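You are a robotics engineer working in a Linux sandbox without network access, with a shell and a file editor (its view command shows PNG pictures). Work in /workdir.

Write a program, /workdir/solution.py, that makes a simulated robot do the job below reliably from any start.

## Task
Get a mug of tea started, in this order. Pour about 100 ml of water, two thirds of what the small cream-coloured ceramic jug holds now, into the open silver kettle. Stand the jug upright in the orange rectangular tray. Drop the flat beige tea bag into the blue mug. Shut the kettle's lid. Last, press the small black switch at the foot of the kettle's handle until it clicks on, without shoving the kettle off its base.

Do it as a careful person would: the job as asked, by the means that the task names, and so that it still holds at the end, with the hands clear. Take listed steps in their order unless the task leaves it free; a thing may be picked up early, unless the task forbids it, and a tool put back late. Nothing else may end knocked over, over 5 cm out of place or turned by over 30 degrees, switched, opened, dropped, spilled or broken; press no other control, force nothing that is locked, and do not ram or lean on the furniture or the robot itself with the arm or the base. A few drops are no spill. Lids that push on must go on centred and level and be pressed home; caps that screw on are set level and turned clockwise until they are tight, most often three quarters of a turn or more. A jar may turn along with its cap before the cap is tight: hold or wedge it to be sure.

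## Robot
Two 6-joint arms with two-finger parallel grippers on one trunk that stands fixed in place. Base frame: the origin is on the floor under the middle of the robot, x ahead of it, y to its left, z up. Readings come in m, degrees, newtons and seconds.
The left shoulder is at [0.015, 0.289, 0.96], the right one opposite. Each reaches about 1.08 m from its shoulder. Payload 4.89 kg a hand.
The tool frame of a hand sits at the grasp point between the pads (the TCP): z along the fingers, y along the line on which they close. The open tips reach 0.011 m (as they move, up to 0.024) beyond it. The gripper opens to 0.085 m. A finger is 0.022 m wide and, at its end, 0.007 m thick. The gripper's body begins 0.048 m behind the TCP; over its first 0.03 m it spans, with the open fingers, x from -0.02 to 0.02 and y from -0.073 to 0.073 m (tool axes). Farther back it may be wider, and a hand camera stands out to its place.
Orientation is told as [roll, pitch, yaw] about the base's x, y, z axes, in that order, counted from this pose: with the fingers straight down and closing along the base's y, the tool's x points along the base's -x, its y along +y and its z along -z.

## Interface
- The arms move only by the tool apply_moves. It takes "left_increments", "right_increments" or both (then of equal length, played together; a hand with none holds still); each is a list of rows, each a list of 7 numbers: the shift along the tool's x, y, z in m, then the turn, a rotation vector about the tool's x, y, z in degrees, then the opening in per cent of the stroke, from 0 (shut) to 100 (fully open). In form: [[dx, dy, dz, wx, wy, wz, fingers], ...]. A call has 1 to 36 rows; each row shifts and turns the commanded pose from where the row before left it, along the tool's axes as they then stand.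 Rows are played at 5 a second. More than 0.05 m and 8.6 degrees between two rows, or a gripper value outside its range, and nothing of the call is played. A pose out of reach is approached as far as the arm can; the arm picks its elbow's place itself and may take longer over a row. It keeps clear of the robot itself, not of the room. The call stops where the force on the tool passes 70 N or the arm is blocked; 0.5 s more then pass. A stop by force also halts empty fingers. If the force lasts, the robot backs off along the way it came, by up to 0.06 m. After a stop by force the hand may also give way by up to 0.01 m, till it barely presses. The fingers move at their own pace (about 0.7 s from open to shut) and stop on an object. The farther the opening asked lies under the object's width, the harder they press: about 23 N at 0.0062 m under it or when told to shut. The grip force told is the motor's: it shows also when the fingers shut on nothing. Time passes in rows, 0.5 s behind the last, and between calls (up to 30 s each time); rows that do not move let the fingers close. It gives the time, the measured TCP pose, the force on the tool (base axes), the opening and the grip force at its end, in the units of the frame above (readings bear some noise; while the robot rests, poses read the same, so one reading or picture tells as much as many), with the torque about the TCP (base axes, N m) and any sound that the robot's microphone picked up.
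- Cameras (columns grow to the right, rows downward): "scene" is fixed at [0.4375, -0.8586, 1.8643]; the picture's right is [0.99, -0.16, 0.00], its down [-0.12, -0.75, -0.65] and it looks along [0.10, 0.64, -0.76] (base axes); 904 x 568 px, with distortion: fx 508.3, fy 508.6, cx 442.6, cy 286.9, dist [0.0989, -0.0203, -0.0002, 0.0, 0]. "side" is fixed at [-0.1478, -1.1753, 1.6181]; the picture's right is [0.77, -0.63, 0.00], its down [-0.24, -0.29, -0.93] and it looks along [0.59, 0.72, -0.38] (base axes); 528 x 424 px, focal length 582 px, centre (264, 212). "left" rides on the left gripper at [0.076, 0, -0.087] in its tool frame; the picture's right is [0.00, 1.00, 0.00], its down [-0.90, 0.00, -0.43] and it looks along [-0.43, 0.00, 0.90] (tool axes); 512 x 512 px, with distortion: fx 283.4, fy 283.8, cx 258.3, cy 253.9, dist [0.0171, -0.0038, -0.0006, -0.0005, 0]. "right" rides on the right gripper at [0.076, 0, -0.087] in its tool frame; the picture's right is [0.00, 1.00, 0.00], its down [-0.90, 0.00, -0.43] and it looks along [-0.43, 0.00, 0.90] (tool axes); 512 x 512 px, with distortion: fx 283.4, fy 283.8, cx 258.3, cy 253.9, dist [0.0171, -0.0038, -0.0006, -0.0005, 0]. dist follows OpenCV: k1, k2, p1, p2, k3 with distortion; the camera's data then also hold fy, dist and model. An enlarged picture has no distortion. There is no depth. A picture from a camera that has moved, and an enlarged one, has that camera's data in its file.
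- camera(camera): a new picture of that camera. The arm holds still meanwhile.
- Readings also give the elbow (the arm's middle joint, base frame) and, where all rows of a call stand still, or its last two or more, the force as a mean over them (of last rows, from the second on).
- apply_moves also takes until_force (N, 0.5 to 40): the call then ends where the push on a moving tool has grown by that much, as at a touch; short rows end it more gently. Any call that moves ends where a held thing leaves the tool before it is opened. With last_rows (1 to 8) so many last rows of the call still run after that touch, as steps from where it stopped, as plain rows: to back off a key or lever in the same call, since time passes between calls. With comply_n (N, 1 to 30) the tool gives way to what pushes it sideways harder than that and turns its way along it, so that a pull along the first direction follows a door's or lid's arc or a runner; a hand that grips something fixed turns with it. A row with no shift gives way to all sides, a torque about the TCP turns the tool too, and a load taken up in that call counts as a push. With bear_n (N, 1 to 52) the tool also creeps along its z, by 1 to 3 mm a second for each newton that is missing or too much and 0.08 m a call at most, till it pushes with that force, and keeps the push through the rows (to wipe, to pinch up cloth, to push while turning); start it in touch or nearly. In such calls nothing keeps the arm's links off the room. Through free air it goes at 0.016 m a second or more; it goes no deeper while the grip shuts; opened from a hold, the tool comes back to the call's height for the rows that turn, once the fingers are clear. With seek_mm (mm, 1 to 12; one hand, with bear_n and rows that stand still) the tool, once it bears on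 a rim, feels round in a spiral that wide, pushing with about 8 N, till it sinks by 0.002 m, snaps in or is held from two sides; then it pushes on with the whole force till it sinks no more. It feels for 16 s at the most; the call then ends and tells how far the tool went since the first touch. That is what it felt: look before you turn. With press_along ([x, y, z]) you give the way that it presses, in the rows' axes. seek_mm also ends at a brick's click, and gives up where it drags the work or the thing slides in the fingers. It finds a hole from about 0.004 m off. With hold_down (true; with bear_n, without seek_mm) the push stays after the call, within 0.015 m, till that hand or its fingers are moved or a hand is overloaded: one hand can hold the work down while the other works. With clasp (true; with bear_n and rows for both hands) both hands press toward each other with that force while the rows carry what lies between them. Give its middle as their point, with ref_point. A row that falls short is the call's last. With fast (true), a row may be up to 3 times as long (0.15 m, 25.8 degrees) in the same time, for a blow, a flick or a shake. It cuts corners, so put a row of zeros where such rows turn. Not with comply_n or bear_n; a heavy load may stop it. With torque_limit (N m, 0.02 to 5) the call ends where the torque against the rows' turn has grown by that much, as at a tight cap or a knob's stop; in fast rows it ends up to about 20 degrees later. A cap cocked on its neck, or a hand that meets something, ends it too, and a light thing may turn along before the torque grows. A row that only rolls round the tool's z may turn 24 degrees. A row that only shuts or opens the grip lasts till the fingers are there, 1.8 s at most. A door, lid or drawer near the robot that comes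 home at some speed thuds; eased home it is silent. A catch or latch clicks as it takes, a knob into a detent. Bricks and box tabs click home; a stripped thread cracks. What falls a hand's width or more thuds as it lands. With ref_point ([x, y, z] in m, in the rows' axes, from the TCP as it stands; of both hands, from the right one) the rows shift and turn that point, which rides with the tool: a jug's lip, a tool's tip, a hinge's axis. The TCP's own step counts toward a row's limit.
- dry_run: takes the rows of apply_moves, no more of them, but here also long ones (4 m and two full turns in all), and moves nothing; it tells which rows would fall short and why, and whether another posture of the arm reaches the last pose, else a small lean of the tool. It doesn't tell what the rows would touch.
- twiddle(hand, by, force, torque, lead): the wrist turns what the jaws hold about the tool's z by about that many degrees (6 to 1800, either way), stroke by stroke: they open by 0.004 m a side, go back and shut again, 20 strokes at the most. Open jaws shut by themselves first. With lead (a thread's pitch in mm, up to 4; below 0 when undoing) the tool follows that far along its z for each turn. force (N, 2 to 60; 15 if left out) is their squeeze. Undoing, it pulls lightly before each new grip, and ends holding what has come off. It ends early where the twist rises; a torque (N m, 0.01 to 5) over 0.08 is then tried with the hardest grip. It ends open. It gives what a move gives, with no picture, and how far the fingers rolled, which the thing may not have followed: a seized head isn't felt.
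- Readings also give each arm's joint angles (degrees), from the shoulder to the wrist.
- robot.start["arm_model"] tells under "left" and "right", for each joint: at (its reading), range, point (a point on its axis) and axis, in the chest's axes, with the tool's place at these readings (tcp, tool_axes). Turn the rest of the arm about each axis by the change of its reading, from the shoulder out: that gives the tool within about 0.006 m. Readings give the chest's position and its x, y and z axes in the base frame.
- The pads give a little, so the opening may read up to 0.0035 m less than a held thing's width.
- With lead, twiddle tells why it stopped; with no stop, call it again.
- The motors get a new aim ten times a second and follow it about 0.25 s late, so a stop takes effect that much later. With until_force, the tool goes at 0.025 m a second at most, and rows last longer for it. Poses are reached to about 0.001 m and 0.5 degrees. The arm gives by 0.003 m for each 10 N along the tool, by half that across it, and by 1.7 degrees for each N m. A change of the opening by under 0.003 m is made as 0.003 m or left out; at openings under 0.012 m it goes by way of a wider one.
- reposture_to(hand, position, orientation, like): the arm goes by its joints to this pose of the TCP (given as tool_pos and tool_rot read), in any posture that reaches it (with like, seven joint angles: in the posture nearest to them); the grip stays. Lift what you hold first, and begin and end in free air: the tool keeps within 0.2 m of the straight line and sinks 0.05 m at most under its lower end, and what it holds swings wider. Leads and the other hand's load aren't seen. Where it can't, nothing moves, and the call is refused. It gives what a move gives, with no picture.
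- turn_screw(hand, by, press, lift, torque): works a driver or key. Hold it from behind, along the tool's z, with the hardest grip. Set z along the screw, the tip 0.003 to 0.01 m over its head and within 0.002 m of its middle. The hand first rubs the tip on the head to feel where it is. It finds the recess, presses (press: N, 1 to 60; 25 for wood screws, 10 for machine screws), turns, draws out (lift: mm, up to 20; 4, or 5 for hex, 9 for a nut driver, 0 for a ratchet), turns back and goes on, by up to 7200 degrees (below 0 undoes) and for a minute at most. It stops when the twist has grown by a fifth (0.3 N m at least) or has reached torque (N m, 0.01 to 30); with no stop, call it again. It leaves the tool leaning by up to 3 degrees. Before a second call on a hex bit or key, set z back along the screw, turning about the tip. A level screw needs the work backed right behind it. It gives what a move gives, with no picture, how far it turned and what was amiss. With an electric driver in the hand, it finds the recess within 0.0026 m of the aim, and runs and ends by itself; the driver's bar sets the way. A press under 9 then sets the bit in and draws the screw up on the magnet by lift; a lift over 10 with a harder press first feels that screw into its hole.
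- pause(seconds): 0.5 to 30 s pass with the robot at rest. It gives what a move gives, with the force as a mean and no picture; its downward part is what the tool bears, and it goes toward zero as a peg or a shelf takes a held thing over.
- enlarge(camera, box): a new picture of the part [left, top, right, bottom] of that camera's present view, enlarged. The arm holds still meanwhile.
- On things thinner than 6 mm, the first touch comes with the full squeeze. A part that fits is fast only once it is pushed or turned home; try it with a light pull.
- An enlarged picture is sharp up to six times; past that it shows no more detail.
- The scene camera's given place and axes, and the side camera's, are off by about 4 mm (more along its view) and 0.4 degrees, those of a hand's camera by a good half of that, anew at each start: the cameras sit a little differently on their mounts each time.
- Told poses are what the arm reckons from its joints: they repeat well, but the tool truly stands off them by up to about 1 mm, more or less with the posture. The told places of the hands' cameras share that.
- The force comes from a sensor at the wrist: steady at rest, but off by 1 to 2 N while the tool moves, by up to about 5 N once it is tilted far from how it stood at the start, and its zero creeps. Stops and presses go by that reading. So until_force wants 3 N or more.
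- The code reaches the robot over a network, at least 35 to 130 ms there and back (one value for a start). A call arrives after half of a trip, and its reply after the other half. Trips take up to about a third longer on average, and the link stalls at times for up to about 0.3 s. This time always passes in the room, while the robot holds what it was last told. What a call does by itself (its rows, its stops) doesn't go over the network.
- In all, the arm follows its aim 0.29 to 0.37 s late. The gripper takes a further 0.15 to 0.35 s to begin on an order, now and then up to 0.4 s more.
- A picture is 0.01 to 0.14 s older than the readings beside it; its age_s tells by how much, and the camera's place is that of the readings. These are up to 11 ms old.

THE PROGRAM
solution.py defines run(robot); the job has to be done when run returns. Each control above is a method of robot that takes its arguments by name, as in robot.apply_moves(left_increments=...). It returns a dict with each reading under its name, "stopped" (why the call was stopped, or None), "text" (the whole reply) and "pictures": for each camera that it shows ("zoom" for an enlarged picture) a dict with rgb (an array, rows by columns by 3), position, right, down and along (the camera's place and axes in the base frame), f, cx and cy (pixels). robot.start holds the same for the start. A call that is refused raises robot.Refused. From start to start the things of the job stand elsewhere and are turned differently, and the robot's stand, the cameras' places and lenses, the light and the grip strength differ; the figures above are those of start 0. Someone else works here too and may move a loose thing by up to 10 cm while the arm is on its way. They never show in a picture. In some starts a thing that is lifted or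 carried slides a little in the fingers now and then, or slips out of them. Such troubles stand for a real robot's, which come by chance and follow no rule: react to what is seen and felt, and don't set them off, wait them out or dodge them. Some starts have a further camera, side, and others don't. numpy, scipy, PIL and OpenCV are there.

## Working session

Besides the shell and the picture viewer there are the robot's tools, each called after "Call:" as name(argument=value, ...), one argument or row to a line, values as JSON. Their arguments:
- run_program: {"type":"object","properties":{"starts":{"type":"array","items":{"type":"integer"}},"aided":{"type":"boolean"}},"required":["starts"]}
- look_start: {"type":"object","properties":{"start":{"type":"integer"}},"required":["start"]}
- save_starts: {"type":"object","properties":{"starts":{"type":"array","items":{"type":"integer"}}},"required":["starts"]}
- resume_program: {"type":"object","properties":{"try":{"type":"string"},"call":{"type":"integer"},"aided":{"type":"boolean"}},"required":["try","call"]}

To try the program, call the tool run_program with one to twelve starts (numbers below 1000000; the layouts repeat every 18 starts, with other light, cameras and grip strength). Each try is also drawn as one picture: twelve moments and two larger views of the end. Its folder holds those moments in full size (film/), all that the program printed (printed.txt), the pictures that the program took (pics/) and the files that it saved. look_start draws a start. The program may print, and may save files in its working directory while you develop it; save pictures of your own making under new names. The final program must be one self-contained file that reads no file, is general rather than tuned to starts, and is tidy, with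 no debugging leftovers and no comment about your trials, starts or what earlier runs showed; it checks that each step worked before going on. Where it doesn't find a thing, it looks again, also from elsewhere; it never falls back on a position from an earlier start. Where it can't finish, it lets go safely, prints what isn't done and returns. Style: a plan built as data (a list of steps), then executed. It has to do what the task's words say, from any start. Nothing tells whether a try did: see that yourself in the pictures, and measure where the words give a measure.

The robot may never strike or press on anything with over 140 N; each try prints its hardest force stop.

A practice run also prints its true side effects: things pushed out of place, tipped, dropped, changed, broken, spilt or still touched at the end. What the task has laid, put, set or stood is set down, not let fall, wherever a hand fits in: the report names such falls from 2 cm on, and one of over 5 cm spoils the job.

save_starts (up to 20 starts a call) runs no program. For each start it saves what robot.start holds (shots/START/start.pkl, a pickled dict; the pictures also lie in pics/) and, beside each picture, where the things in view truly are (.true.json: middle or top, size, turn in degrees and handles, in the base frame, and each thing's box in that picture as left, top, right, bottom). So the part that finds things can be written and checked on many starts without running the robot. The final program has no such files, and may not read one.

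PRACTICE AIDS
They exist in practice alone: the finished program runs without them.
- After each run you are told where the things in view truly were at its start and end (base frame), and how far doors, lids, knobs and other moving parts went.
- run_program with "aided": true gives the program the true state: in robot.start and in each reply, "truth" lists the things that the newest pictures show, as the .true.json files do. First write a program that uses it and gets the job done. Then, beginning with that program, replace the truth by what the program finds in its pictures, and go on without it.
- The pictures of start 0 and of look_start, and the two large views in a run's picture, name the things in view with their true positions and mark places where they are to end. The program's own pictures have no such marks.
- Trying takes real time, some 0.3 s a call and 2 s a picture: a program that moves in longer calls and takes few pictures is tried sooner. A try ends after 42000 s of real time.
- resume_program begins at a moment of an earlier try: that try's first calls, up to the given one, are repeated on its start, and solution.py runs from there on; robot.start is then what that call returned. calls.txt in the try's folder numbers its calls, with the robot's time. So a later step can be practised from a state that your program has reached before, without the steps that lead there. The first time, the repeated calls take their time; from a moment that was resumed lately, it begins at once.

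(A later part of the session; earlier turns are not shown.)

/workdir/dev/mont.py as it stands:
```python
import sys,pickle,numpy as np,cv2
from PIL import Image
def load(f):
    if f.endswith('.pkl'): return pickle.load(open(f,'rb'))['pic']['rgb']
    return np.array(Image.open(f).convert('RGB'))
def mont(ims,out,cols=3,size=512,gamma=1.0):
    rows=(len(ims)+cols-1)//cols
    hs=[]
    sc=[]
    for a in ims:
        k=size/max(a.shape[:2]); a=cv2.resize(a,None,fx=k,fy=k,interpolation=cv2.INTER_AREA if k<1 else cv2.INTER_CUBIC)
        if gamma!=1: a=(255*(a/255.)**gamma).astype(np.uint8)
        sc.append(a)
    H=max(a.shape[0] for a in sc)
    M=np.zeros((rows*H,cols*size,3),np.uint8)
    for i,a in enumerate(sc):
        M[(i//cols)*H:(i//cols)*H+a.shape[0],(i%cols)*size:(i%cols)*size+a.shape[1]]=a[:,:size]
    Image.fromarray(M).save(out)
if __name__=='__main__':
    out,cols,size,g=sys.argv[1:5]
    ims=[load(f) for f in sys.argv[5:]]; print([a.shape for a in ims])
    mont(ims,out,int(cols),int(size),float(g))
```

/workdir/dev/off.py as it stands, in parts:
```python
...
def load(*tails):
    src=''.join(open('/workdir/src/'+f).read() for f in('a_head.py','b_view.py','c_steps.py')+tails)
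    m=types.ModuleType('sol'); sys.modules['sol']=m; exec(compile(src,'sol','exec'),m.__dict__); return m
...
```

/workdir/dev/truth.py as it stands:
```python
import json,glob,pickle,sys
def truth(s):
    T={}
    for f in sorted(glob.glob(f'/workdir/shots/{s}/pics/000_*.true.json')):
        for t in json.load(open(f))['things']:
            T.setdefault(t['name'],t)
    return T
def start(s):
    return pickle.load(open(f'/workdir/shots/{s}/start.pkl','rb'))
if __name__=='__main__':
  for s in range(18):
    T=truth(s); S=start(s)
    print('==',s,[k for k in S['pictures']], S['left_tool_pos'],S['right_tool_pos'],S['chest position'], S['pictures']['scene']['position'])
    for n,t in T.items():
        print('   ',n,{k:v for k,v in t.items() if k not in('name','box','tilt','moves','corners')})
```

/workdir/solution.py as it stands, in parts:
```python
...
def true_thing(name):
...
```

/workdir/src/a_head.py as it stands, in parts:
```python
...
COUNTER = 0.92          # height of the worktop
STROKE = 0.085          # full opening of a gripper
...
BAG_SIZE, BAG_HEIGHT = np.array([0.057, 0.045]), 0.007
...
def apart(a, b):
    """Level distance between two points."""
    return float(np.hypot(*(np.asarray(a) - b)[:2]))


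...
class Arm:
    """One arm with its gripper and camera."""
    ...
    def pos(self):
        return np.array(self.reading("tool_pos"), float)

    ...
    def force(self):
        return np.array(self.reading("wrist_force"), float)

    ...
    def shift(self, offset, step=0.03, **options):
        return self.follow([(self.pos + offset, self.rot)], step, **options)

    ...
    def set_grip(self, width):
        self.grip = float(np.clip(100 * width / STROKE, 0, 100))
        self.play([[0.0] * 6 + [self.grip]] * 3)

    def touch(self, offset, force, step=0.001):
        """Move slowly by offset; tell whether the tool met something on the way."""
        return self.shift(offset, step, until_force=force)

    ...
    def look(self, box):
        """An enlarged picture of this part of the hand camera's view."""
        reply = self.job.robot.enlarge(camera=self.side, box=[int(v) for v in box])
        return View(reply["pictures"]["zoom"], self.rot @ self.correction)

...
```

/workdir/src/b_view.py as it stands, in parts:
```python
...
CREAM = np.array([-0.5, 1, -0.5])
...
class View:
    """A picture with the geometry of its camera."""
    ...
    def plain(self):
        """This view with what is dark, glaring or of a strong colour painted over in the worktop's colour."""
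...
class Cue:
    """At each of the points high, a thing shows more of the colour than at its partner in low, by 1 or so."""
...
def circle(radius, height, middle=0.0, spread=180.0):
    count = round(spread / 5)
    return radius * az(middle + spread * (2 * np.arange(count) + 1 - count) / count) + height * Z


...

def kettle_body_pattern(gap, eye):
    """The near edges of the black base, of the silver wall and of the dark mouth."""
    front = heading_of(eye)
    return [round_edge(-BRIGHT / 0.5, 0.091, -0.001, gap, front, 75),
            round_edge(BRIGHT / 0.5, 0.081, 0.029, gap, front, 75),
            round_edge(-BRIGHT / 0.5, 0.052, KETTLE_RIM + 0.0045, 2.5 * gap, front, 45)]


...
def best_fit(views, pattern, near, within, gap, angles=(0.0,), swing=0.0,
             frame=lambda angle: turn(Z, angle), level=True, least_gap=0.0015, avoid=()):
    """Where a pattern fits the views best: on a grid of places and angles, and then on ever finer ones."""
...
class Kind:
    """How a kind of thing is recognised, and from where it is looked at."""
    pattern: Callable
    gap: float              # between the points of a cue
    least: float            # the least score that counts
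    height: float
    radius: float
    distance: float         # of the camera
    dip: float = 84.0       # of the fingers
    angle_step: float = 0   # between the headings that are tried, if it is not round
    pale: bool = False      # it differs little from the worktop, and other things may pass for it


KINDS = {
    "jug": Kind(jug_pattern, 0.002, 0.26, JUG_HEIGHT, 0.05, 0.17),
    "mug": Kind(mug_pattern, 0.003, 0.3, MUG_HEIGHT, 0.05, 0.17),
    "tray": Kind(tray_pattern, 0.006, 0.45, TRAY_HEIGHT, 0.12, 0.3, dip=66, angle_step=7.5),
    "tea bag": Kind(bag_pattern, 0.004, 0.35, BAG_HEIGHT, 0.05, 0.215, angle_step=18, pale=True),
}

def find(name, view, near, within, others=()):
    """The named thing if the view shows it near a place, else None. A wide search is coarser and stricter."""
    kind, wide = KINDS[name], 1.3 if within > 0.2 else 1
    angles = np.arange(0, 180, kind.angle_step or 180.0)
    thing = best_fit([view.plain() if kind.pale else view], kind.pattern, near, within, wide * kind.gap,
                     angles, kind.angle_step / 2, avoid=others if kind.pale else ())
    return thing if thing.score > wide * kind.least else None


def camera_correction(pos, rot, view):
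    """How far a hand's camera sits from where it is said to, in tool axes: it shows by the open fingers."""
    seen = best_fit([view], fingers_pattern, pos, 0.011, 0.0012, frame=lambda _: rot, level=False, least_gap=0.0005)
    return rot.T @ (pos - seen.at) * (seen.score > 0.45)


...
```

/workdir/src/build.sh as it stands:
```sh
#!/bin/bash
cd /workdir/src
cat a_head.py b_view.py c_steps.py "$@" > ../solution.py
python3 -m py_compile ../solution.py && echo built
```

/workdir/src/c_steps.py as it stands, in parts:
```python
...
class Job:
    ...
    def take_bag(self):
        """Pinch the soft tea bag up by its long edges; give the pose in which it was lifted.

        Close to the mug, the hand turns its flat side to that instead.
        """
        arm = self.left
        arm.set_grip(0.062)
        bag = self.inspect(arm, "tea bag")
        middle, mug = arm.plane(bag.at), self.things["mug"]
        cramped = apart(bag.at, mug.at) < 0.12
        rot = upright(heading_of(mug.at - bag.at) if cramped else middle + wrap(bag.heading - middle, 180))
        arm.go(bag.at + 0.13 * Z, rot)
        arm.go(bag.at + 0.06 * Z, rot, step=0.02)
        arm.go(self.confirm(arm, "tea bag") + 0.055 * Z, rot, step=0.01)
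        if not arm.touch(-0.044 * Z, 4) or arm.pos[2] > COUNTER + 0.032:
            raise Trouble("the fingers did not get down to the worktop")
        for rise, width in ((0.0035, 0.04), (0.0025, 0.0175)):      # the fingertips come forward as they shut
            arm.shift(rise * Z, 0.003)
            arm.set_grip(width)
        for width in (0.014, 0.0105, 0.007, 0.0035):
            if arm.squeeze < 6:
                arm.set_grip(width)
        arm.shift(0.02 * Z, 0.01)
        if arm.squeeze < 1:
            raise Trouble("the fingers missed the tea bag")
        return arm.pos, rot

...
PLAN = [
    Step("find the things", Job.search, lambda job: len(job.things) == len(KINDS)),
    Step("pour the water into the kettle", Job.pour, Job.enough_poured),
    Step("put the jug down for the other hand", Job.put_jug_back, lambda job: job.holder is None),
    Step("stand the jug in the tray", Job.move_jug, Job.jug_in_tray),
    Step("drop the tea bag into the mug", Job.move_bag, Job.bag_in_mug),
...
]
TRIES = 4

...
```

```bash
cd /workdir; for f in runs/0*/fits.txt; do echo -n "$(basename $(dirname $f)): "; grep -o "LEVEL [^;]*" $f | tr '\n' ' '; echo; done
python3 - <<'EOF'
import re
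p='/workdir/src/'
a=open(p+'a_head.py').read()
a=a.replace('''    def touch(self, offset, force, step=0.001):''','''    def tighten(self, force):
        """Shut the fingers on something soft, a little at a time, till they squeeze it with this force."""
        while self.squeeze < force and self.grip > 5:
            self.set_grip(self.grip / 100 * STROKE - 0.0035)

    def touch(self, offset, force, step=0.001):''')
open(p+'a_head.py','w').write(a)
b=open(p+'b_view.py').read()
b=b.replace('''def kettle_body_pattern(gap, eye):''','''def crumpled_bag_pattern(gap, eye):
    """A beige ball of no certain size."""
    return [Cue(CREAM / 0.02, circle(radius, 0.012), circle(radius + 0.018, 0.006)) for radius in (0.006, 0.012, 0.018)]


def kettle_body_pattern(gap, eye):''')
b=b.replace('''    pale: bool = False      # it differs little from the worktop, and other things may pass for it
''','''    pale: bool = False      # it differs little from the worktop, and other things may pass for it
    crumpled: Callable = None   # its pattern once it has lost its shape
''')
b=b.replace('''    "tea bag": Kind(bag_pattern, 0.004, 0.35, BAG_HEIGHT, 0.05, 0.215, angle_step=18, pale=True),
''','''    "tea bag": Kind(bag_pattern, 0.004, 0.35, BAG_HEIGHT, 0.05, 0.215, angle_step=18, pale=True,
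                    crumpled=crumpled_bag_pattern),
''')
old=b[b.index('    kind, wide = KINDS[name], 1.3 if within'):b.index('def camera_correction')]
new='''    kind, wide = KINDS[name], within > 0.2
    views, factor = [view.plain() if kind.pale else view], 1.3 if wide else 1
    thing = best_fit(views, kind.pattern, near, within, factor * kind.gap, np.arange(0, 180, kind.angle_step or 180.0),
                     kind.angle_step / 2, avoid=others if kind.pale else ())
    if thing.score < factor * kind.least:
        return None
    if kind.crumpled and not wide:
        ball = best_fit(views, kind.crumpled, thing.at, 0.012, kind.gap, (thing.heading,))
        return max(thing, ball, key=lambda fit: fit.score)
    return thing


'''
b=b.replace(old,new)
open(p+'b_view.py','w').write(b)
c=open(p+'c_steps.py').read()
old=c[c.index('        for rise, width in ((0.0035, 0.04)'):c.index('        if arm.squeeze < 1:')]
new='''        # The fingertips come forward as they shut. They stay clear of the worktop, so that the bag folds cleanly.
        for rise, width in ((0.0053, 0.04), (0.0025, 0.0175)):
            arm.shift(rise * Z, 0.003)
            arm.set_grip(width)
        arm.tighten(6)
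        arm.shift(0.02 * Z, 0.01)
        arm.tighten(4)
'''
c=c.replace(old,new)
c=c.replace('TRIES = 4','TRIES = 5')
open(p+'c_steps.py','w').write(c)
EOF
cd src; ./build.sh; awk 'length>120' ../solution.py
cd ..; cat > dev/bag3.py <<'EOF'
import sys,glob,pickle; sys.path.insert(0,'/workdir/dev')
import numpy as np, off
m=off.load(); out=[]
for f in sorted(glob.glob('runs/0[12][6-9]*/*-bag*.pkl')+glob.glob('runs/020*/*-bag*.pkl')):
    d=pickle.load(open(f,'rb'))
    if 'tea bag' not in d.get('seen',[]): continue
    t=d['truth']['tea bag']; c=np.r_[t['centre'][:2],m.COUNTER]
    st=d['state']; side=d['cam']
    rot=m.Rotation.from_euler('xyz',st[side+'_tool_rot'],degrees=True).as_matrix()@m.DOWN
    v=m.View(d['pic'],rot@d['corr'] if np.ndim(d.get('corr',0)) else 0)
    b=m.find('tea bag',v,c+[0.004,-0.003,0],0.025)
    out.append('%s%s'%('C' if t['top_z']>0.93 else '', '%.2f/%.1f'%(b.score,1000*m.apart(b.at,c)) if b else 'none'))
print(' '.join(out))
for f in sorted(glob.glob('runs/016_start302/00*scan*.pkl')):
    d=pickle.load(open(f,'rb')); st=d['state']; p=np.array(st[d['cam']+'_tool_pos'])
    T=d['truth']; others=[off.true_thing(m,T[n]).at for n in ('milk jug','mug','parts tray') if n in T]
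    b=m.find('tea bag',m.View(d['pic']),np.array([p[0]+.02,p[1],.92]),0.25,others); print(b and (b.at.round(3),round(b.score,2)),T['tea bag']['centre'])
EOF
python3 dev/bag3.py
```

```text
016_start302: LEVEL 0.053 131 LEVEL 0.0525 129 LEVEL 0.0195 37 tilt 76.7996311860805 
016_start304: LEVEL 0.0505 125 LEVEL 0.0205 40 tilt 78.18806822705322 
019_start307: LEVEL 0.0533 131 LEVEL 0.0203 39 tilt 76.30372380140655 
019_start309: LEVEL 0.053 131 LEVEL 0.022 45 tilt 76.46864459547149 
019_start312: LEVEL 0.055 135 LEVEL 0.0528 130 LEVEL 0.0218 44 tilt 76.63356538953644 
019_start317: LEVEL 0.0528 130 LEVEL 0.021 42 tilt 76.63356538953644 
019_start319: LEVEL 0.0528 130 LEVEL 0.0518 128 LEVEL 0.0218 44 LEVEL 0.0205 40 tilt 77.30954361499992 
019_start321: LEVEL 0.0525 129 LEVEL 0.023 48 tilt 76.7996311860805 
020_start323: LEVEL 0.0523 129 LEVEL 0.0218 44 tilt 76.96569698262458 
020_start329: LEVEL 0.0528 130 LEVEL 0.021 42 tilt 76.63356538953644 
built
0.86/0.0 0.82/1.6 Cnone C0.72/6.0 C0.66/2.5 C0.67/4.3 C0.66/0.5 0.79/1.1 0.79/1.0 0.87/0.7 0.82/1.1 0.82/0.7 0.81/1.1 C0.59/2.7 C0.55/2.2 0.88/0.7 0.82/1.1 0.86/1.0 0.81/0.0 0.82/1.5 0.80/1.5 0.87/1.1 0.81/0.7 0.52/2.5 0.82/1.0 0.82/1.6 0.51/14.6 0.84/0.7 0.81/0.0 C0.72/3.6 C0.70/3.4 C0.71/3.6 C0.68/2.9
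None [0.55, 0.03, 0.924]
(array([0.548, 0.027, 0.92 ]), np.float64(0.68)) [0.55, 0.03, 0.924]
(array([0.553, 0.028, 0.92 ]), np.float64(0.87)) [0.55, 0.03, 0.924]
None [0.55, 0.03, 0.924]
```

```bash
cd /workdir; python3 - <<'EOF'
import sys; sys.path.insert(0,'dev')
from truth import truth
import numpy as np
for s in range(18):
    try:
        T=truth(s); b=np.array(T['tea bag']['centre'][:2]); print(s,b,'jug %.2f mug %.2f'%(np.linalg.norm(b-T['milk jug']['centre'][:2]),np.linalg.norm(b-T['mug']['centre'][:2])),end=' | ')
    except Exception as e: print(s,'?',end=' | ')
EOF
cd src; cat > z_par.py <<'EOF'
_tight = Arm.tighten
def tighten(arm, force):
    a = (round(arm.opening, 4), arm.squeeze); _tight(arm, force)
    print('  tighten', a, '->', round(arm.opening, 4), arm.squeeze, 'z %.4f' % (arm.pos[2] - COUNTER), 'Fz', arm.force[2])
    if force == 4: arm.look([166, 215, 346, 395])
Arm.tighten = tighten
_sg = Arm.set_grip
def set_grip(arm, w):
    if w == 0.044: print('  before release', round(arm.opening, 4), arm.squeeze)
    _sg(arm, w)
Arm.set_grip = set_grip
PLAN[:] = [PLAN[0], PLAN[4]]
EOF
./build.sh z_aid.py z_log.py z_par.py
```

```text
0 [ 0.55 -0.02] jug 0.16 mug 0.40 | 1 [0.6  0.08] jug 0.15 mug 0.32 | 2 [0.55 0.03] jug 0.14 mug 0.48 | 3 [0.55 0.03] jug 0.28 mug 0.40 | 4 [ 0.65 -0.07] jug 0.22 mug 0.47 | 5 [0.55 0.03] jug 0.22 mug 0.32 | 6 [0.55 0.13] jug 0.09 mug 0.14 | 7 [0.6  0.03] jug 0.11 mug 0.41 | 8 [0.6  0.08] jug 0.17 mug 0.17 | 9 [ 0.55 -0.07] jug 0.10 mug 0.34 | 10 [0.55 0.03] jug 0.18 mug 0.44 | 11 [ 0.6  -0.02] jug 0.16 mug 0.46 | 12 [0.55 0.03] jug 0.15 mug 0.32 | 13 [ 0.55 -0.02] jug 0.10 mug 0.44 | 14 [0.55 0.03] jug 0.14 mug 0.41 | 15 [0.55 0.08] jug 0.19 mug 0.45 | 16 [0.55 0.03] jug 0.18 mug 0.44 | 17 [0.6  0.03] jug 0.24 mug 0.42 | built
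```

Call:
run_program(
  starts=[1011,400,404,407,411,413],
  aided=true,
)

```text
start 1011: the program ran to its end; ended at 86 s after 46 calls; force stops 0; side effects: none; picture: runs/027_start1011/film.png
truly, at the start (base frame, m): milk jug middle [0.491, -0.245, 0.971], turned -6.0 degrees; kettle middle [0.831, 0.149, 1.031], turned -78.0 degrees; parts tray middle [0.667, -0.512, 0.94], turned -110.0 degrees; tea bag middle [0.55, 0.03, 0.924]; mug middle [0.567, 0.426, 0.966], turned -125.0 degrees; kettle lid middle [0.836, 0.13, 1.177], turned to 82.0 degrees (shut 0.0, open 82.0); kettle switch middle [0.89, 0.088, 0.958], turned to -0.0 degrees (shut 0.0, open 14.0)
truly, at the end (base frame, m): milk jug middle [0.491, -0.245, 0.971], turned -6.0 degrees; kettle middle [0.831, 0.149, 1.031], turned -78.0 degrees; parts tray middle [0.667, -0.512, 0.94], turned -110.0 degrees; tea bag middle [0.575, 0.441, 0.936]; mug middle [0.567, 0.426, 0.966], turned -125.0 degrees; kettle lid middle [0.836, 0.13, 1.177], turned to 82.0 degrees (shut 0.0, open 82.0); kettle switch middle [0.89, 0.088, 0.958], turned to -0.0 degrees (shut 0.0, open 14.0); wipes pack middle [0.782, 0.455, 1.054], turned -88.0 degrees; tissue box middle [0.782, 0.445, 0.972], turned -87.0 degrees; sugar dish middle [0.655, 0.188, 0.939], turned -90.0 degrees; tissue box middle [0.942, 0.425, 1.062], turned -104.0 degrees; tissue box middle [0.945, 0.435, 0.969], turned -96.0 degrees; cutlery drawer middle [0.662, 0.25, 0.783], slid to 0.0 (shut 0.0, open 0.42); kettle base middle [0.825, 0.178, 0.931], turned -78.0 degrees
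truly, parts that move: kettle lid turns from 0 (shut) to 82 (open) degrees: 82 at the start, 82 to 82 on the way, 82 at the end; kettle switch turns from 0 (shut) to 14 (open) degrees: -0 at the start, -0 to -0 on the way, -0 at the end; glass cupboard door turns from 0 (shut) to 100 (open) degrees: 0 at the start, 0 to 0 on the way, 0 at the end; cutlery drawer slides from 0 (shut) to 420 (open) mm: 0 at the start, 0 to 0 on the way, 0 at the end; utensil drawer slides from 0 (shut) to 420 (open) mm: 0 at the start, 0 to 0 on the way, 0 at the end
Done: find the things
  tighten (0.0161, 3.5) -> 0.0152 6.5 z 0.0263 Fz 1.6
  tighten (0.014, 3.2) -> 0.0124 13.1 z 0.0461 Fz -0.9
  before release 0.0115 6.8
Done: drop the tea bag into the mug

start 400: the program ran to its end; ended at 74 s after 46 calls; force stops 0; side effects: none; picture: runs/027_start400/film.png
truly, at the start (base frame, m): milk jug middle [0.633, -0.287, 0.971], turned -107.0 degrees; kettle middle [0.931, 0.049, 1.031], turned -78.0 degrees; parts tray middle [0.679, -0.467, 0.94], turned 6.0 degrees; tea bag middle [0.65, -0.07, 0.924]; mug middle [0.618, 0.397, 0.966], turned 9.0 degrees; kettle lid middle [0.936, 0.03, 1.177], turned to 82.0 degrees (shut 0.0, open 82.0); kettle switch middle [0.99, -0.012, 0.958], turned to -0.0 degrees (shut 0.0, open 14.0)
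truly, at the end (base frame, m): milk jug middle [0.633, -0.287, 0.971], turned -107.0 degrees; kettle middle [0.931, 0.049, 1.031], turned -78.0 degrees; parts tray middle [0.679, -0.467, 0.94], turned 6.0 degrees; tea bag middle [0.598, 0.393, 0.934]; mug middle [0.618, 0.397, 0.966], turned 9.0 degrees; kettle lid middle [0.936, 0.03, 1.177], turned to 82.0 degrees (shut 0.0, open 82.0); kettle switch middle [0.99, -0.012, 0.958], turned to -0.0 degrees (shut 0.0, open 14.0); wipes pack middle [0.882, 0.355, 1.054], turned -88.0 degrees; tissue box middle [0.882, 0.345, 0.972], turned -87.0 degrees; sugar dish middle [0.755, 0.088, 0.939], turned -90.0 degrees; tissue box middle [1.042, 0.325, 1.062], turned -104.0 degrees; cutlery drawer middle [0.762, 0.15, 0.783], slid to 0.0 (shut 0.0, open 0.42); tissue box middle [1.045, 0.335, 0.969], turned -96.0 degrees
truly, parts that move: kettle lid turns from 0 (shut) to 82 (open) degrees: 82 at the start, 82 to 82 on the way, 82 at the end; kettle switch turns from 0 (shut) to 14 (open) degrees: -0 at the start, -0 to -0 on the way, -0 at the end; cutlery drawer slides from 0 (shut) to 420 (open) mm: 0 at the start, 0 to 0 on the way, 0 at the end; utensil drawer slides from 0 (shut) to 420 (open) mm: 0 at the start, 0 to 0 on the way, 0 at the end
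Done: find the things
  tighten (0.0179, 2.1) -> 0.0129 12.7 z 0.0284 Fz 4.2
  tighten (0.012, 10.7) -> 0.012 10.7 z 0.0462 Fz 0.0
  before release 0.0113 6.6
Done: drop the tea bag into the mug

start 404: the program ran to its end; ended at 75 s after 45 calls; force stops 0; side effects: none; picture: runs/027_start404/film.png
truly, at the start (base frame, m): milk jug middle [0.629, -0.083, 0.971], turned 29.0 degrees; kettle middle [0.881, 0.199, 1.031], turned -78.0 degrees; parts tray middle [0.627, -0.477, 0.94], turned 45.0 degrees; tea bag middle [0.6, 0.08, 0.924]; mug middle [0.552, 0.238, 0.966], turned 40.0 degrees; kettle lid middle [0.886, 0.18, 1.177], turned to 82.0 degrees (shut 0.0, open 82.0); kettle switch middle [0.94, 0.138, 0.958], turned to -0.0 degrees (shut 0.0, open 14.0)
truly, at the end (base frame, m): milk jug middle [0.629, -0.083, 0.971], turned 29.0 degrees; kettle middle [0.881, 0.199, 1.031], turned -78.0 degrees; parts tray middle [0.627, -0.477, 0.94], turned 45.0 degrees; tea bag middle [0.54, 0.215, 0.937]; mug middle [0.552, 0.238, 0.966], turned 40.0 degrees; kettle lid middle [0.886, 0.18, 1.177], turned to 82.0 degrees (shut 0.0, open 82.0); kettle switch middle [0.94, 0.138, 0.958], turned to -0.0 degrees (shut 0.0, open 14.0); sugar dish middle [0.705, 0.238, 0.939], turned -90.0 degrees; kettle base middle [0.875, 0.228, 0.931], turned -78.0 degrees; cutlery drawer middle [0.712, 0.3, 0.783], slid to 0.0 (shut 0.0, open 0.42); plastic cup middle [0.815, -0.022, 0.968], turned -90.0 degrees; wipes pack middle [0.832, 0.505, 1.054], turned -88.0 degrees; tissue box middle [0.832, 0.495, 0.972], turned -87.0 degrees
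truly, parts that move: kettle lid turns from 0 (shut) to 82 (open) degrees: 82 at the start, 82 to 82 on the way, 82 at the end; kettle switch turns from 0 (shut) to 14 (open) degrees: -0 at the start, -0 to -0 on the way, -0 at the end; cutlery drawer slides from 0 (shut) to 420 (open) mm: 0 at the start, 0 to 0 on the way, 0 at the end; utensil drawer slides from 0 (shut) to 420 (open) mm: 0 at the start, 0 to 0 on the way, 0 at the end
Done: find the things
  tighten (0.018, 3.6) -> 0.016 13.4 z 0.0268 Fz 1.6
  tighten (0.0156, 10.7) -> 0.0156 10.7 z 0.0465 Fz -0.8
  before release 0.0152 7.7
Done: drop the tea bag into the mug

start 407: the program ran to its end; ended at 79 s after 45 calls; force stops 0; side effects: none; picture: runs/027_start407/film.png
truly, at the start (base frame, m): milk jug middle [0.588, -0.175, 0.971], turned 17.0 degrees; kettle middle [0.881, 0.099, 1.031], turned -78.0 degrees; parts tray middle [0.581, -0.377, 0.94], turned 13.0 degrees; tea bag middle [0.6, -0.02, 0.924]; mug middle [0.575, 0.435, 0.966], turned -89.0 degrees; kettle lid middle [0.886, 0.08, 1.177], turned to 82.0 degrees (shut 0.0, open 82.0); kettle switch middle [0.94, 0.038, 0.958], turned to -0.0 degrees (shut 0.0, open 14.0)
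truly, at the end (base frame, m): milk jug middle [0.588, -0.175, 0.971], turned 17.0 degrees; kettle middle [0.881, 0.099, 1.031], turned -78.0 degrees; parts tray middle [0.581, -0.377, 0.94], turned 13.0 degrees; tea bag middle [0.578, 0.453, 0.934]; mug middle [0.575, 0.435, 0.966], turned -89.0 degrees; kettle lid middle [0.886, 0.08, 1.177], turned to 82.0 degrees (shut 0.0, open 82.0); kettle switch middle [0.94, 0.038, 0.958], turned to -0.0 degrees (shut 0.0, open 14.0); wipes pack middle [0.832, 0.405, 1.054], turned -88.0 degrees; tissue box middle [0.832, 0.395, 0.972], turned -87.0 degrees; sugar dish middle [0.705, 0.138, 0.939], turned -90.0 degrees; tissue box middle [0.992, 0.375, 1.062], turned -104.0 degrees; tissue box middle [0.995, 0.385, 0.969], turned -96.0 degrees; cutlery drawer middle [0.712, 0.2, 0.783], slid to 0.0 (shut 0.0, open 0.42)
truly, parts that move: kettle lid turns from 0 (shut) to 82 (open) degrees: 82 at the start, 82 to 82 on the way, 82 at the end; kettle switch turns from 0 (shut) to 14 (open) degrees: -0 at the start, -0 to -0 on the way, -0 at the end; cutlery drawer slides from 0 (shut) to 420 (open) mm: 0 at the start, 0 to 0 on the way, 0 at the end; utensil drawer slides from 0 (shut) to 420 (open) mm: 0 at the start, 0 to 0 on the way, 0 at the end
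Done: find the things
  tighten (0.0176, 2.8) -> 0.0157 9.0 z 0.0258 Fz 0.0
  tighten (0.0157, 8.1) -> 0.0157 8.1 z 0.0457 Fz -0.1
  before release 0.0148 4.5
Done: drop the tea bag into the mug

start 411: the program ran to its end; ended at 72 s after 45 calls; force stops 0; side effects: none; picture: runs/027_start411/film.png
truly, at the start (base frame, m): milk jug middle [0.636, -0.087, 0.971], turned 165.0 degrees; kettle middle [0.831, 0.199, 1.031], turned -78.0 degrees; parts tray middle [0.508, -0.41, 0.94], turned -6.0 degrees; tea bag middle [0.55, 0.08, 0.924]; mug middle [0.574, 0.531, 0.966], turned 25.0 degrees; kettle lid middle [0.836, 0.18, 1.177], turned to 82.0 degrees (shut 0.0, open 82.0); kettle switch middle [0.89, 0.138, 0.958], turned to -0.0 degrees (shut 0.0, open 14.0)
truly, at the end (base frame, m): milk jug middle [0.636, -0.087, 0.971], turned 165.0 degrees; kettle middle [0.831, 0.199, 1.031], turned -78.0 degrees; parts tray middle [0.508, -0.41, 0.94], turned -6.0 degrees; tea bag middle [0.558, 0.517, 0.934]; mug middle [0.574, 0.531, 0.966], turned 25.0 degrees; kettle lid middle [0.836, 0.18, 1.177], turned to 82.0 degrees (shut 0.0, open 82.0); kettle switch middle [0.89, 0.138, 0.958], turned to -0.0 degrees (shut 0.0, open 14.0); wipes pack middle [0.782, 0.505, 1.054], turned -88.0 degrees; tissue box middle [0.782, 0.495, 0.972], turned -87.0 degrees; sugar dish middle [0.655, 0.238, 0.939], turned -90.0 degrees; tissue box middle [0.942, 0.475, 1.062], turned -104.0 degrees; tissue box middle [0.945, 0.485, 0.969], turned -96.0 degrees; cutlery drawer middle [0.662, 0.3, 0.783], slid to 0.0 (shut 0.0, open 0.42); kettle base middle [0.825, 0.228, 0.931], turned -78.0 degrees
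truly, parts that move: kettle lid turns from 0 (shut) to 82 (open) degrees: 82 at the start, 82 to 82 on the way, 82 at the end; kettle switch turns from 0 (shut) to 14 (open) degrees: -0 at the start, -0 to -0 on the way, -0 at the end; glass cupboard door turns from 0 (shut) to 100 (open) degrees: 0 at the start, 0 to 0 on the way, 0 at the end; mug cupboard door turns from 0 (shut) to 100 (open) degrees: 0 at the start, 0 to 0 on the way, 0 at the end; cutlery drawer slides from 0 (shut) to 420 (open) mm: 0 at the start, 0 to 0 on the way, 0 at the end; utensil drawer slides from 0 (shut) to 420 (open) mm: 0 at the start, 0 to 0 on the way, 0 at the end
Done: find the things
  tighten (0.0187, 3.3) -> 0.0176 9.8 z 0.0258 Fz -0.6
  tighten (0.0176, 9.6) -> 0.0176 9.6 z 0.0452 Fz -0.4
  before release 0.0169 7.2
Done: drop the tea bag into the mug

start 413: the program ran to its end; ended at 83 s after 46 calls; force stops 0; side effects: none; picture: runs/027_start413/film.png
truly, at the start (base frame, m): milk jug middle [0.632, -0.212, 0.971], turned -149.0 degrees; kettle middle [0.881, 0.149, 1.031], turned -78.0 degrees; parts tray middle [0.588, -0.53, 0.94], turned 75.0 degrees; tea bag middle [0.6, 0.03, 0.924]; mug middle [0.653, 0.446, 0.966], turned 149.0 degrees; kettle lid middle [0.886, 0.13, 1.177], turned to 82.0 degrees (shut 0.0, open 82.0); kettle switch middle [0.94, 0.088, 0.958], turned to -0.0 degrees (shut 0.0, open 14.0)
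truly, at the end (base frame, m): milk jug middle [0.632, -0.212, 0.971], turned -149.0 degrees; kettle middle [0.881, 0.149, 1.031], turned -78.0 degrees; parts tray middle [0.588, -0.53, 0.94], turned 75.0 degrees; tea bag middle [0.669, 0.442, 0.936]; mug middle [0.653, 0.446, 0.966], turned 149.0 degrees; kettle lid middle [0.886, 0.13, 1.177], turned to 82.0 degrees (shut 0.0, open 82.0); kettle switch middle [0.94, 0.088, 0.958], turned to -0.0 degrees (shut 0.0, open 14.0); wipes pack middle [0.832, 0.455, 1.054], turned -88.0 degrees; tissue box middle [0.832, 0.445, 0.972], turned -87.0 degrees; tissue box middle [0.992, 0.425, 1.062], turned -104.0 degrees; sugar dish middle [0.705, 0.188, 0.939], turned -90.0 degrees; tissue box middle [0.995, 0.435, 0.969], turned -96.0 degrees; kettle base middle [0.875, 0.178, 0.931], turned -78.0 degrees; cutlery drawer middle [0.712, 0.25, 0.783], slid to 0.0 (shut 0.0, open 0.42)
truly, parts that move: kettle lid turns from 0 (shut) to 82 (open) degrees: 82 at the start, 82 to 82 on the way, 82 at the end; kettle switch turns from 0 (shut) to 14 (open) degrees: -0 at the start, -0 to -0 on the way, -0 at the end; cutlery drawer slides from 0 (shut) to 420 (open) mm: 0 at the start, 0 to 0 on the way, 0 at the end; utensil drawer slides from 0 (shut) to 420 (open) mm: 0 at the start, 0 to 0 on the way, 0 at the end
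Done: find the things
  tighten (0.0181, 2.6) -> 0.0159 6.4 z 0.0266 Fz 2.1
  tighten (0.0149, 3.9) -> 0.0127 6.9 z 0.0456 Fz 0.1
  before release 0.0119 5.0
Done: drop the tea bag into the mug
```

```bash
cd /workdir; python3 dev/mont.py view/a.png 6 215 0.8 runs/027_*/*tighten*.pkl
```

```text
[(512, 512, 3), (512, 512, 3), (512, 512, 3), (512, 512, 3), (512, 512, 3), (512, 512, 3)]
```

View /workdir/view/a.png

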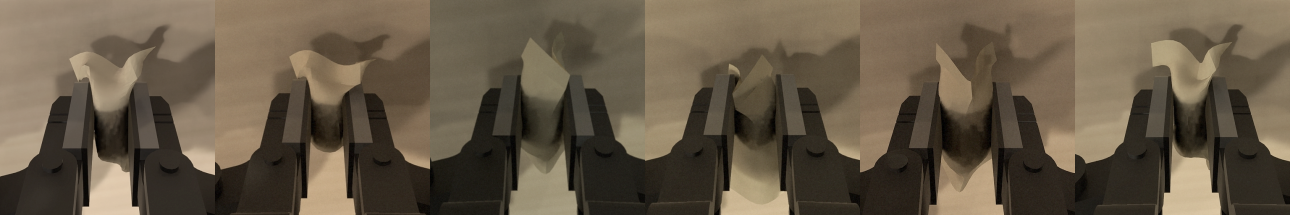

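```bash
cd /workdir/src; ./build.sh; cp ../solution.py ../dev/v2.py; diff ../dev/v1.py ../dev/v2.py | head -90; python3 -m pyflakes ../solution.py 2>/dev/null
```

```text
built
269a270,274
>     def tighten(self, force):
>         """Shut the fingers on something soft, a little at a time, till they squeeze it with this force."""
>         while self.squeeze < force and self.grip > 5:
>             self.set_grip(self.grip / 100 * STROKE - 0.0035)
> 
451a457,461
> def crumpled_bag_pattern(gap, eye):
>     """A beige ball of no certain size."""
>     return [Cue(CREAM / 0.02, circle(radius, 0.012), circle(radius + 0.018, 0.006)) for radius in (0.006, 0.012, 0.018)]
> 
> 
500a511
>     crumpled: Callable = None   # its pattern once it has lost its shape
507c518,519
<     "tea bag": Kind(bag_pattern, 0.004, 0.35, BAG_HEIGHT, 0.05, 0.215, angle_step=18, pale=True),
---
>     "tea bag": Kind(bag_pattern, 0.004, 0.35, BAG_HEIGHT, 0.05, 0.215, angle_step=18, pale=True,
>                     crumpled=crumpled_bag_pattern),
513,517c525,534
<     kind, wide = KINDS[name], 1.3 if within > 0.2 else 1
<     angles = np.arange(0, 180, kind.angle_step or 180.0)
<     thing = best_fit([view.plain() if kind.pale else view], kind.pattern, near, within, wide * kind.gap,
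<                      angles, kind.angle_step / 2, avoid=others if kind.pale else ())
<     return thing if thing.score > wide * kind.least else None
---
>     kind, wide = KINDS[name], within > 0.2
>     views, factor = [view.plain() if kind.pale else view], 1.3 if wide else 1
>     thing = best_fit(views, kind.pattern, near, within, factor * kind.gap, np.arange(0, 180, kind.angle_step or 180.0),
>                      kind.angle_step / 2, avoid=others if kind.pale else ())
>     if thing.score < factor * kind.least:
>         return None
>     if kind.crumpled and not wide:
>         ball = best_fit(views, kind.crumpled, thing.at, 0.012, kind.gap, (thing.heading,))
>         return max(thing, ball, key=lambda fit: fit.score)
>     return thing
958c975,976
<         for rise, width in ((0.0035, 0.04), (0.0025, 0.0175)):      # the fingertips come forward as they shut
---
>         # The fingertips come forward as they shut. They stay clear of the worktop, so that the bag folds cleanly.
>         for rise, width in ((0.0053, 0.04), (0.0025, 0.0175)):
961,963c979
<         for width in (0.014, 0.0105, 0.007, 0.0035):
<             if arm.squeeze < 6:
<                 arm.set_grip(width)
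---
>         arm.tighten(6)
964a981
>         arm.tighten(4)
1089c1106
< TRIES = 4
---
> TRIES = 5
```

Call:
run_program(
  starts=[1017,1018,1019,1020,1021,1022],
)

```text
start 1017: the program ran to its end; ended at 341 s after 185 calls; force stops 0; side effects: none; picture: runs/028_start1017/film.png
truly, at the start (base frame, m): milk jug middle [0.593, -0.163, 0.971], turned -17.0 degrees; kettle middle [0.831, 0.049, 1.031], turned -78.0 degrees; parts tray middle [0.559, -0.568, 0.94], turned 117.0 degrees; tea bag middle [0.55, -0.07, 0.924]; mug middle [0.535, 0.269, 0.966], turned -150.0 degrees; kettle lid middle [0.836, 0.03, 1.177], turned to 82.0 degrees (shut 0.0, open 82.0); kettle switch middle [0.89, -0.012, 0.958], turned to -0.0 degrees (shut 0.0, open 14.0)
truly, at the end (base frame, m): milk jug middle [0.561, -0.571, 0.975], turned -147.0 degrees; kettle middle [0.831, 0.049, 1.031], turned -78.0 degrees; parts tray middle [0.559, -0.568, 0.94], turned 117.0 degrees; tea bag middle [0.554, 0.28, 0.935]; mug middle [0.535, 0.27, 0.966], turned -150.0 degrees; kettle lid middle [0.826, 0.075, 1.125], turned to -0.0 degrees (shut 0.0, open 82.0); kettle switch middle [0.89, -0.011, 0.949], turned to 14.0 degrees (shut 0.0, open 14.0)
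truly, parts that move: kettle lid turns from 0 (shut) to 82 (open) degrees: 82 at the start, -0 to 82 on the way, -0 at the end; kettle switch turns from 0 (shut) to 14 (open) degrees: -0 at the start, -0 to 14 on the way, 14 at the end; glass cupboard door turns from 0 (shut) to 100 (open) degrees: 0 at the start, 0 to 0 on the way, 0 at the end; mug cupboard door turns from 0 (shut) to 100 (open) degrees: 0 at the start, 0 to 0 on the way, 0 at the end; cutlery drawer slides from 0 (shut) to 420 (open) mm: 0 at the start, 0 to 0 on the way, 0 at the end; utensil drawer slides from 0 (shut) to 420 (open) mm: 0 at the start, 0 to 0 on the way, 0 at the end; hob power key slides from 0 (shut) to 2 (open) mm: -0 at the start, -0 to -0 on the way, -0 at the end
Done: find the things
Done: pour the water into the kettle
Done: put the jug down for the other hand
Done: stand the jug in the tray
Done: drop the tea bag into the mug
Done: shut the kettle's lid
Done: press the kettle's switch
Done: take the hands away

start 1018: the program ran to its end; ended at 360 s after 191 calls; force stops 0; side effects: none; picture: runs/028_start1018/film.png
truly, at the start (base frame, m): milk jug middle [0.557, -0.149, 0.971], turned 64.0 degrees; kettle middle [0.831, 0.149, 1.031], turned -78.0 degrees; parts tray middle [0.576, -0.452, 0.94], turned 101.0 degrees; tea bag middle [0.55, 0.03, 0.924]; mug middle [0.587, 0.465, 0.966], turned 55.0 degrees; kettle lid middle [0.836, 0.131, 1.177], turned to 82.0 degrees (shut 0.0, open 82.0); kettle switch middle [0.89, 0.088, 0.958], turned to -0.0 degrees (shut 0.0, open 14.0)
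truly, at the end (base frame, m): milk jug middle [0.586, -0.457, 0.975], turned -134.0 degrees; kettle middle [0.831, 0.149, 1.031], turned -78.0 degrees; parts tray middle [0.576, -0.452, 0.94], turned 101.0 degrees; tea bag middle [0.579, 0.454, 0.936]; mug middle [0.586, 0.465, 0.966], turned 55.0 degrees; kettle lid middle [0.826, 0.175, 1.125], turned to -0.0 degrees (shut 0.0, open 82.0); kettle switch middle [0.89, 0.089, 0.949], turned to 14.0 degrees (shut 0.0, open 14.0)
truly, parts that move: kettle lid turns from 0 (shut) to 82 (open) degrees: 82 at the start, -0 to 82 on the way, -0 at the end; kettle switch turns from 0 (shut) to 14 (open) degrees: -0 at the start, -0 to 14 on the way, 14 at the end; glass cupboard door turns from 0 (shut) to 100 (open) degrees: 0 at the start, 0 to 0 on the way, 0 at the end; cutlery drawer slides from 0 (shut) to 420 (open) mm: 0 at the start, 0 to 0 on the way, 0 at the end; utensil drawer slides from 0 (shut) to 420 (open) mm: 0 at the start, 0 to 0 on the way, 0 at the end
Done: find the things
Done: pour the water into the kettle
Done: put the jug down for the other hand
Done: stand the jug in the tray
Done: drop the tea bag into the mug
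Done: shut the kettle's lid
Done: press the kettle's switch
Done: take the hands away

start 1019: the program ran to its end; ended at 353 s after 194 calls; force stops 0; side effects: none; picture: runs/028_start1019/film.png
truly, at the start (base frame, m): milk jug middle [0.588, -0.175, 0.971], turned 17.0 degrees; kettle middle [0.881, 0.099, 1.031], turned -78.0 degrees; parts tray middle [0.581, -0.377, 0.94], turned 13.0 degrees; tea bag middle [0.6, -0.02, 0.924]; mug middle [0.574, 0.435, 0.966], turned -89.0 degrees; kettle lid middle [0.886, 0.081, 1.177], turned to 82.0 degrees (shut 0.0, open 82.0); kettle switch middle [0.94, 0.038, 0.958], turned to -0.0 degrees (shut 0.0, open 14.0)
truly, at the end (base frame, m): milk jug middle [0.593, -0.384, 0.975], turned -125.0 degrees; kettle middle [0.881, 0.099, 1.031], turned -78.0 degrees; parts tray middle [0.581, -0.377, 0.94], turned 13.0 degrees; tea bag middle [0.577, 0.453, 0.934]; mug middle [0.574, 0.436, 0.966], turned -88.0 degrees; kettle lid middle [0.876, 0.125, 1.125], turned to -0.0 degrees (shut 0.0, open 82.0); kettle switch middle [0.94, 0.039, 0.949], turned to 14.0 degrees (shut 0.0, open 14.0)
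truly, parts that move: kettle lid turns from 0 (shut) to 82 (open) degrees: 82 at the start, -0 to 82 on the way, -0 at the end; kettle switch turns from 0 (shut) to 14 (open) degrees: -0 at the start, -0 to 14 on the way, 14 at the end; cutlery drawer slides from 0 (shut) to 420 (open) mm: 0 at the start, 0 to 0 on the way, 0 at the end; utensil drawer slides from 0 (shut) to 420 (open) mm: 0 at the start, 0 to 0 on the way, 0 at the end
Done: find the things
Done: pour the water into the kettle
Done: put the jug down for the other hand
Done: stand the jug in the tray
Done: drop the tea bag into the mug
Done: shut the kettle's lid
Done: press the kettle's switch
Done: take the hands away

start 1020: the program ran to its end; ended at 351 s after 189 calls; force stops 0; side effects: none; picture: runs/028_start1020/film.png
truly, at the start (base frame, m): milk jug middle [0.603, -0.11, 0.971], turned -90.0 degrees; kettle middle [0.831, 0.149, 1.031], turned -78.0 degrees; parts tray middle [0.59, -0.33, 0.94], turned 0.0 degrees; tea bag middle [0.55, 0.03, 0.924]; mug middle [0.58, 0.351, 0.966], turned -90.0 degrees; kettle lid middle [0.836, 0.131, 1.177], turned to 82.0 degrees (shut 0.0, open 82.0); kettle switch middle [0.89, 0.088, 0.958], turned to -0.0 degrees (shut 0.0, open 14.0)
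truly, at the end (base frame, m): milk jug middle [0.599, -0.333, 0.975], turned -118.0 degrees; kettle middle [0.831, 0.149, 1.031], turned -78.0 degrees; parts tray middle [0.59, -0.33, 0.94], turned 0.0 degrees; tea bag middle [0.579, 0.37, 0.935]; mug middle [0.58, 0.351, 0.966], turned -90.0 degrees; kettle lid middle [0.826, 0.175, 1.125], turned to -0.0 degrees (shut 0.0, open 82.0); kettle switch middle [0.89, 0.089, 0.949], turned to 14.0 degrees (shut 0.0, open 14.0)
truly, parts that move: kettle lid turns from 0 (shut) to 82 (open) degrees: 82 at the start, -0 to 82 on the way, -0 at the end; kettle switch turns from 0 (shut) to 14 (open) degrees: -0 at the start, -0 to 14 on the way, 14 at the end; glass cupboard door turns from 0 (shut) to 100 (open) degrees: 0 at the start, 0 to 0 on the way, 0 at the end; cutlery drawer slides from 0 (shut) to 420 (open) mm: 0 at the start, 0 to 0 on the way, 0 at the end; utensil drawer slides from 0 (shut) to 420 (open) mm: 0 at the start, 0 to 0 on the way, 0 at the end
Done: find the things
Done: pour the water into the kettle
Done: put the jug down for the other hand
Done: stand the jug in the tray
Done: drop the tea bag into the mug
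Done: shut the kettle's lid
Done: press the kettle's switch
Done: take the hands away

start 1021: the program ran to its end; ended at 350 s after 187 calls; force stops 0; side effects: none; picture: runs/028_start1021/film.png
truly, at the start (base frame, m): milk jug middle [0.65, -0.015, 0.971], turned 155.0 degrees; kettle middle [0.831, 0.099, 1.031], turned -78.0 degrees; parts tray middle [0.531, -0.391, 0.94], turned -15.0 degrees; tea bag middle [0.55, -0.02, 0.924]; mug middle [0.632, 0.417, 0.966], turned -13.0 degrees; kettle lid middle [0.836, 0.08, 1.177], turned to 82.0 degrees (shut 0.0, open 82.0); kettle switch middle [0.89, 0.038, 0.958], turned to -0.0 degrees (shut 0.0, open 14.0)
truly, at the end (base frame, m): milk jug middle [0.531, -0.396, 0.975], turned -130.0 degrees; kettle middle [0.831, 0.099, 1.031], turned -78.0 degrees; parts tray middle [0.531, -0.391, 0.94], turned -15.0 degrees; tea bag middle [0.617, 0.416, 0.935]; mug middle [0.632, 0.417, 0.966], turned -13.0 degrees; kettle lid middle [0.826, 0.125, 1.125], turned to -0.0 degrees (shut 0.0, open 82.0); kettle switch middle [0.89, 0.039, 0.949], turned to 14.0 degrees (shut 0.0, open 14.0)
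truly, parts that move: kettle lid turns from 0 (shut) to 82 (open) degrees: 82 at the start, -0 to 82 on the way, -0 at the end; kettle switch turns from 0 (shut) to 14 (open) degrees: -0 at the start, -0 to 14 on the way, 14 at the end; glass cupboard door turns from 0 (shut) to 100 (open) degrees: 0 at the start, 0 to 0 on the way, 0 at the end; mug cupboard door turns from 0 (shut) to 100 (open) degrees: 0 at the start, 0 to 0 on the way, 0 at the end; cutlery drawer slides from 0 (shut) to 420 (open) mm: 0 at the start, 0 to 0 on the way, 0 at the end; utensil drawer slides from 0 (shut) to 420 (open) mm: 0 at the start, 0 to 0 on the way, 0 at the end
Done: find the things
Done: pour the water into the kettle
Done: put the jug down for the other hand
Done: stand the jug in the tray
Done: drop the tea bag into the mug
Done: shut the kettle's lid
Done: press the kettle's switch
Done: take the hands away

start 1022: the program ran to its end; ended at 360 s after 191 calls; force stops 0; side effects: none; picture: runs/028_start1022/film.png
truly, at the start (base frame, m): milk jug middle [0.492, -0.101, 0.971], turned 3.0 degrees; kettle middle [0.831, 0.149, 1.031], turned -78.0 degrees; parts tray middle [0.56, -0.439, 0.94], turned 93.0 degrees; tea bag middle [0.55, 0.03, 0.924]; mug middle [0.546, 0.439, 0.966], turned 19.0 degrees; kettle lid middle [0.836, 0.131, 1.177], turned to 82.0 degrees (shut 0.0, open 82.0); kettle switch middle [0.89, 0.088, 0.958], turned to -0.0 degrees (shut 0.0, open 14.0)
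truly, at the end (base frame, m): milk jug middle [0.571, -0.446, 0.975], turned -134.0 degrees; kettle middle [0.831, 0.149, 1.031], turned -78.0 degrees; parts tray middle [0.56, -0.439, 0.94], turned 93.0 degrees; tea bag middle [0.527, 0.434, 0.935]; mug middle [0.546, 0.439, 0.966], turned 19.0 degrees; kettle lid middle [0.826, 0.175, 1.125], turned to -0.0 degrees (shut 0.0, open 82.0); kettle switch middle [0.89, 0.089, 0.949], turned to 14.0 degrees (shut 0.0, open 14.0)
truly, parts that move: kettle lid turns from 0 (shut) to 82 (open) degrees: 82 at the start, -0 to 82 on the way, -0 at the end; kettle switch turns from 0 (shut) to 14 (open) degrees: -0 at the start, -0 to 14 on the way, 14 at the end; glass cupboard door turns from 0 (shut) to 100 (open) degrees: 0 at the start, 0 to 0 on the way, 0 at the end; cutlery drawer slides from 0 (shut) to 420 (open) mm: 0 at the start, 0 to 0 on the way, 0 at the end; utensil drawer slides from 0 (shut) to 420 (open) mm: 0 at the start, 0 to 0 on the way, 0 at the end
Done: find the things
Done: pour the water into the kettle
Done: put the jug down for the other hand
Done: stand the jug in the tray
Done: drop the tea bag into the mug
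Done: shut the kettle's lid
Done: press the kettle's switch
Done: take the hands away
```

```bash
cd /workdir; cmp solution.py dev/v2.py && echo same; ls runs/028_start1017 runs/028_start1017/pics | tr '\n' ' '; cat runs/028_start1017/pics/$(ls runs/028_start1017/pics | grep json | sed -n 20p)
```

```text
same
runs/028_start1017: calls.txt film film.png pics printed.txt solution.py  runs/028_start1017/pics: 000_left.json 000_left.png 000_right.json 000_right.png 000_scene.json 000_scene.png 000_side.json 000_side.png 004_zoom.json 004_zoom.png 006_zoom.json 006_zoom.png 010_zoom.json 010_zoom.png 013_zoom.json 013_zoom.png 016_zoom.json 016_zoom.png 018_zoom.json 018_zoom.png 020_zoom.json 020_zoom.png 026_zoom.json 026_zoom.png 028_zoom.json 028_zoom.png 030_zoom.json 030_zoom.png 035_zoom.json 035_zoom.png 050_zoom.json 050_zoom.png 053_zoom.json 053_zoom.png 055_zoom.json 055_zoom.png 062_zoom.json 062_zoom.png 067_zoom.json 067_zoom.png 073_zoom.json 073_zoom.png 076_zoom.json 076_zoom.png 085_zoom.json 085_zoom.png 089_zoom.json 089_zoom.png 099_zoom.json 099_zoom.png 102_zoom.json 102_zoom.png 106_zoom.json 106_zoom.png 109_zoom.json 109_zoom.png 111_zoom.json 111_zoom.png 115_zoom.json 115_zoom.png 120_zoom.json 120_zoom.png 124_zoom.json 124_zoom.png 125_zoom.json 125_zoom.png 128_zoom.json 128_zoom.png 136_zoom.json 136_zoom.png 140_zoom.json 140_zoom.png 144_zoom.json 144_zoom.png 145_zoom.json 145_zoom.png 151_zoom.json 151_zoom.png 154_zoom.json 154_zoom.png 169_zoom.json 169_zoom.png 174_zoom.json 174_zoom.png 177_zoom.json 177_zoom.png 178_zoom.json 178_zoom.png 183_zoom.json 183_zoom.png 185_zoom.json 185_zoom.png 200_zoom.json 200_zoom.png 206_zoom.json 206_zoom.png 216_zoom.json 216_zoom.png {"position": [0.5671, -0.1441, 1.1218], "right": [-0.8735, -0.4868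, -0.0029], "down": [-0.4101, 0.739, -0.5344], "along": [0.2624, -0.4656, -0.8452], "f": 531.8, "cx": 261.8, "cy": 158.1, "age_s": 0.019}
```

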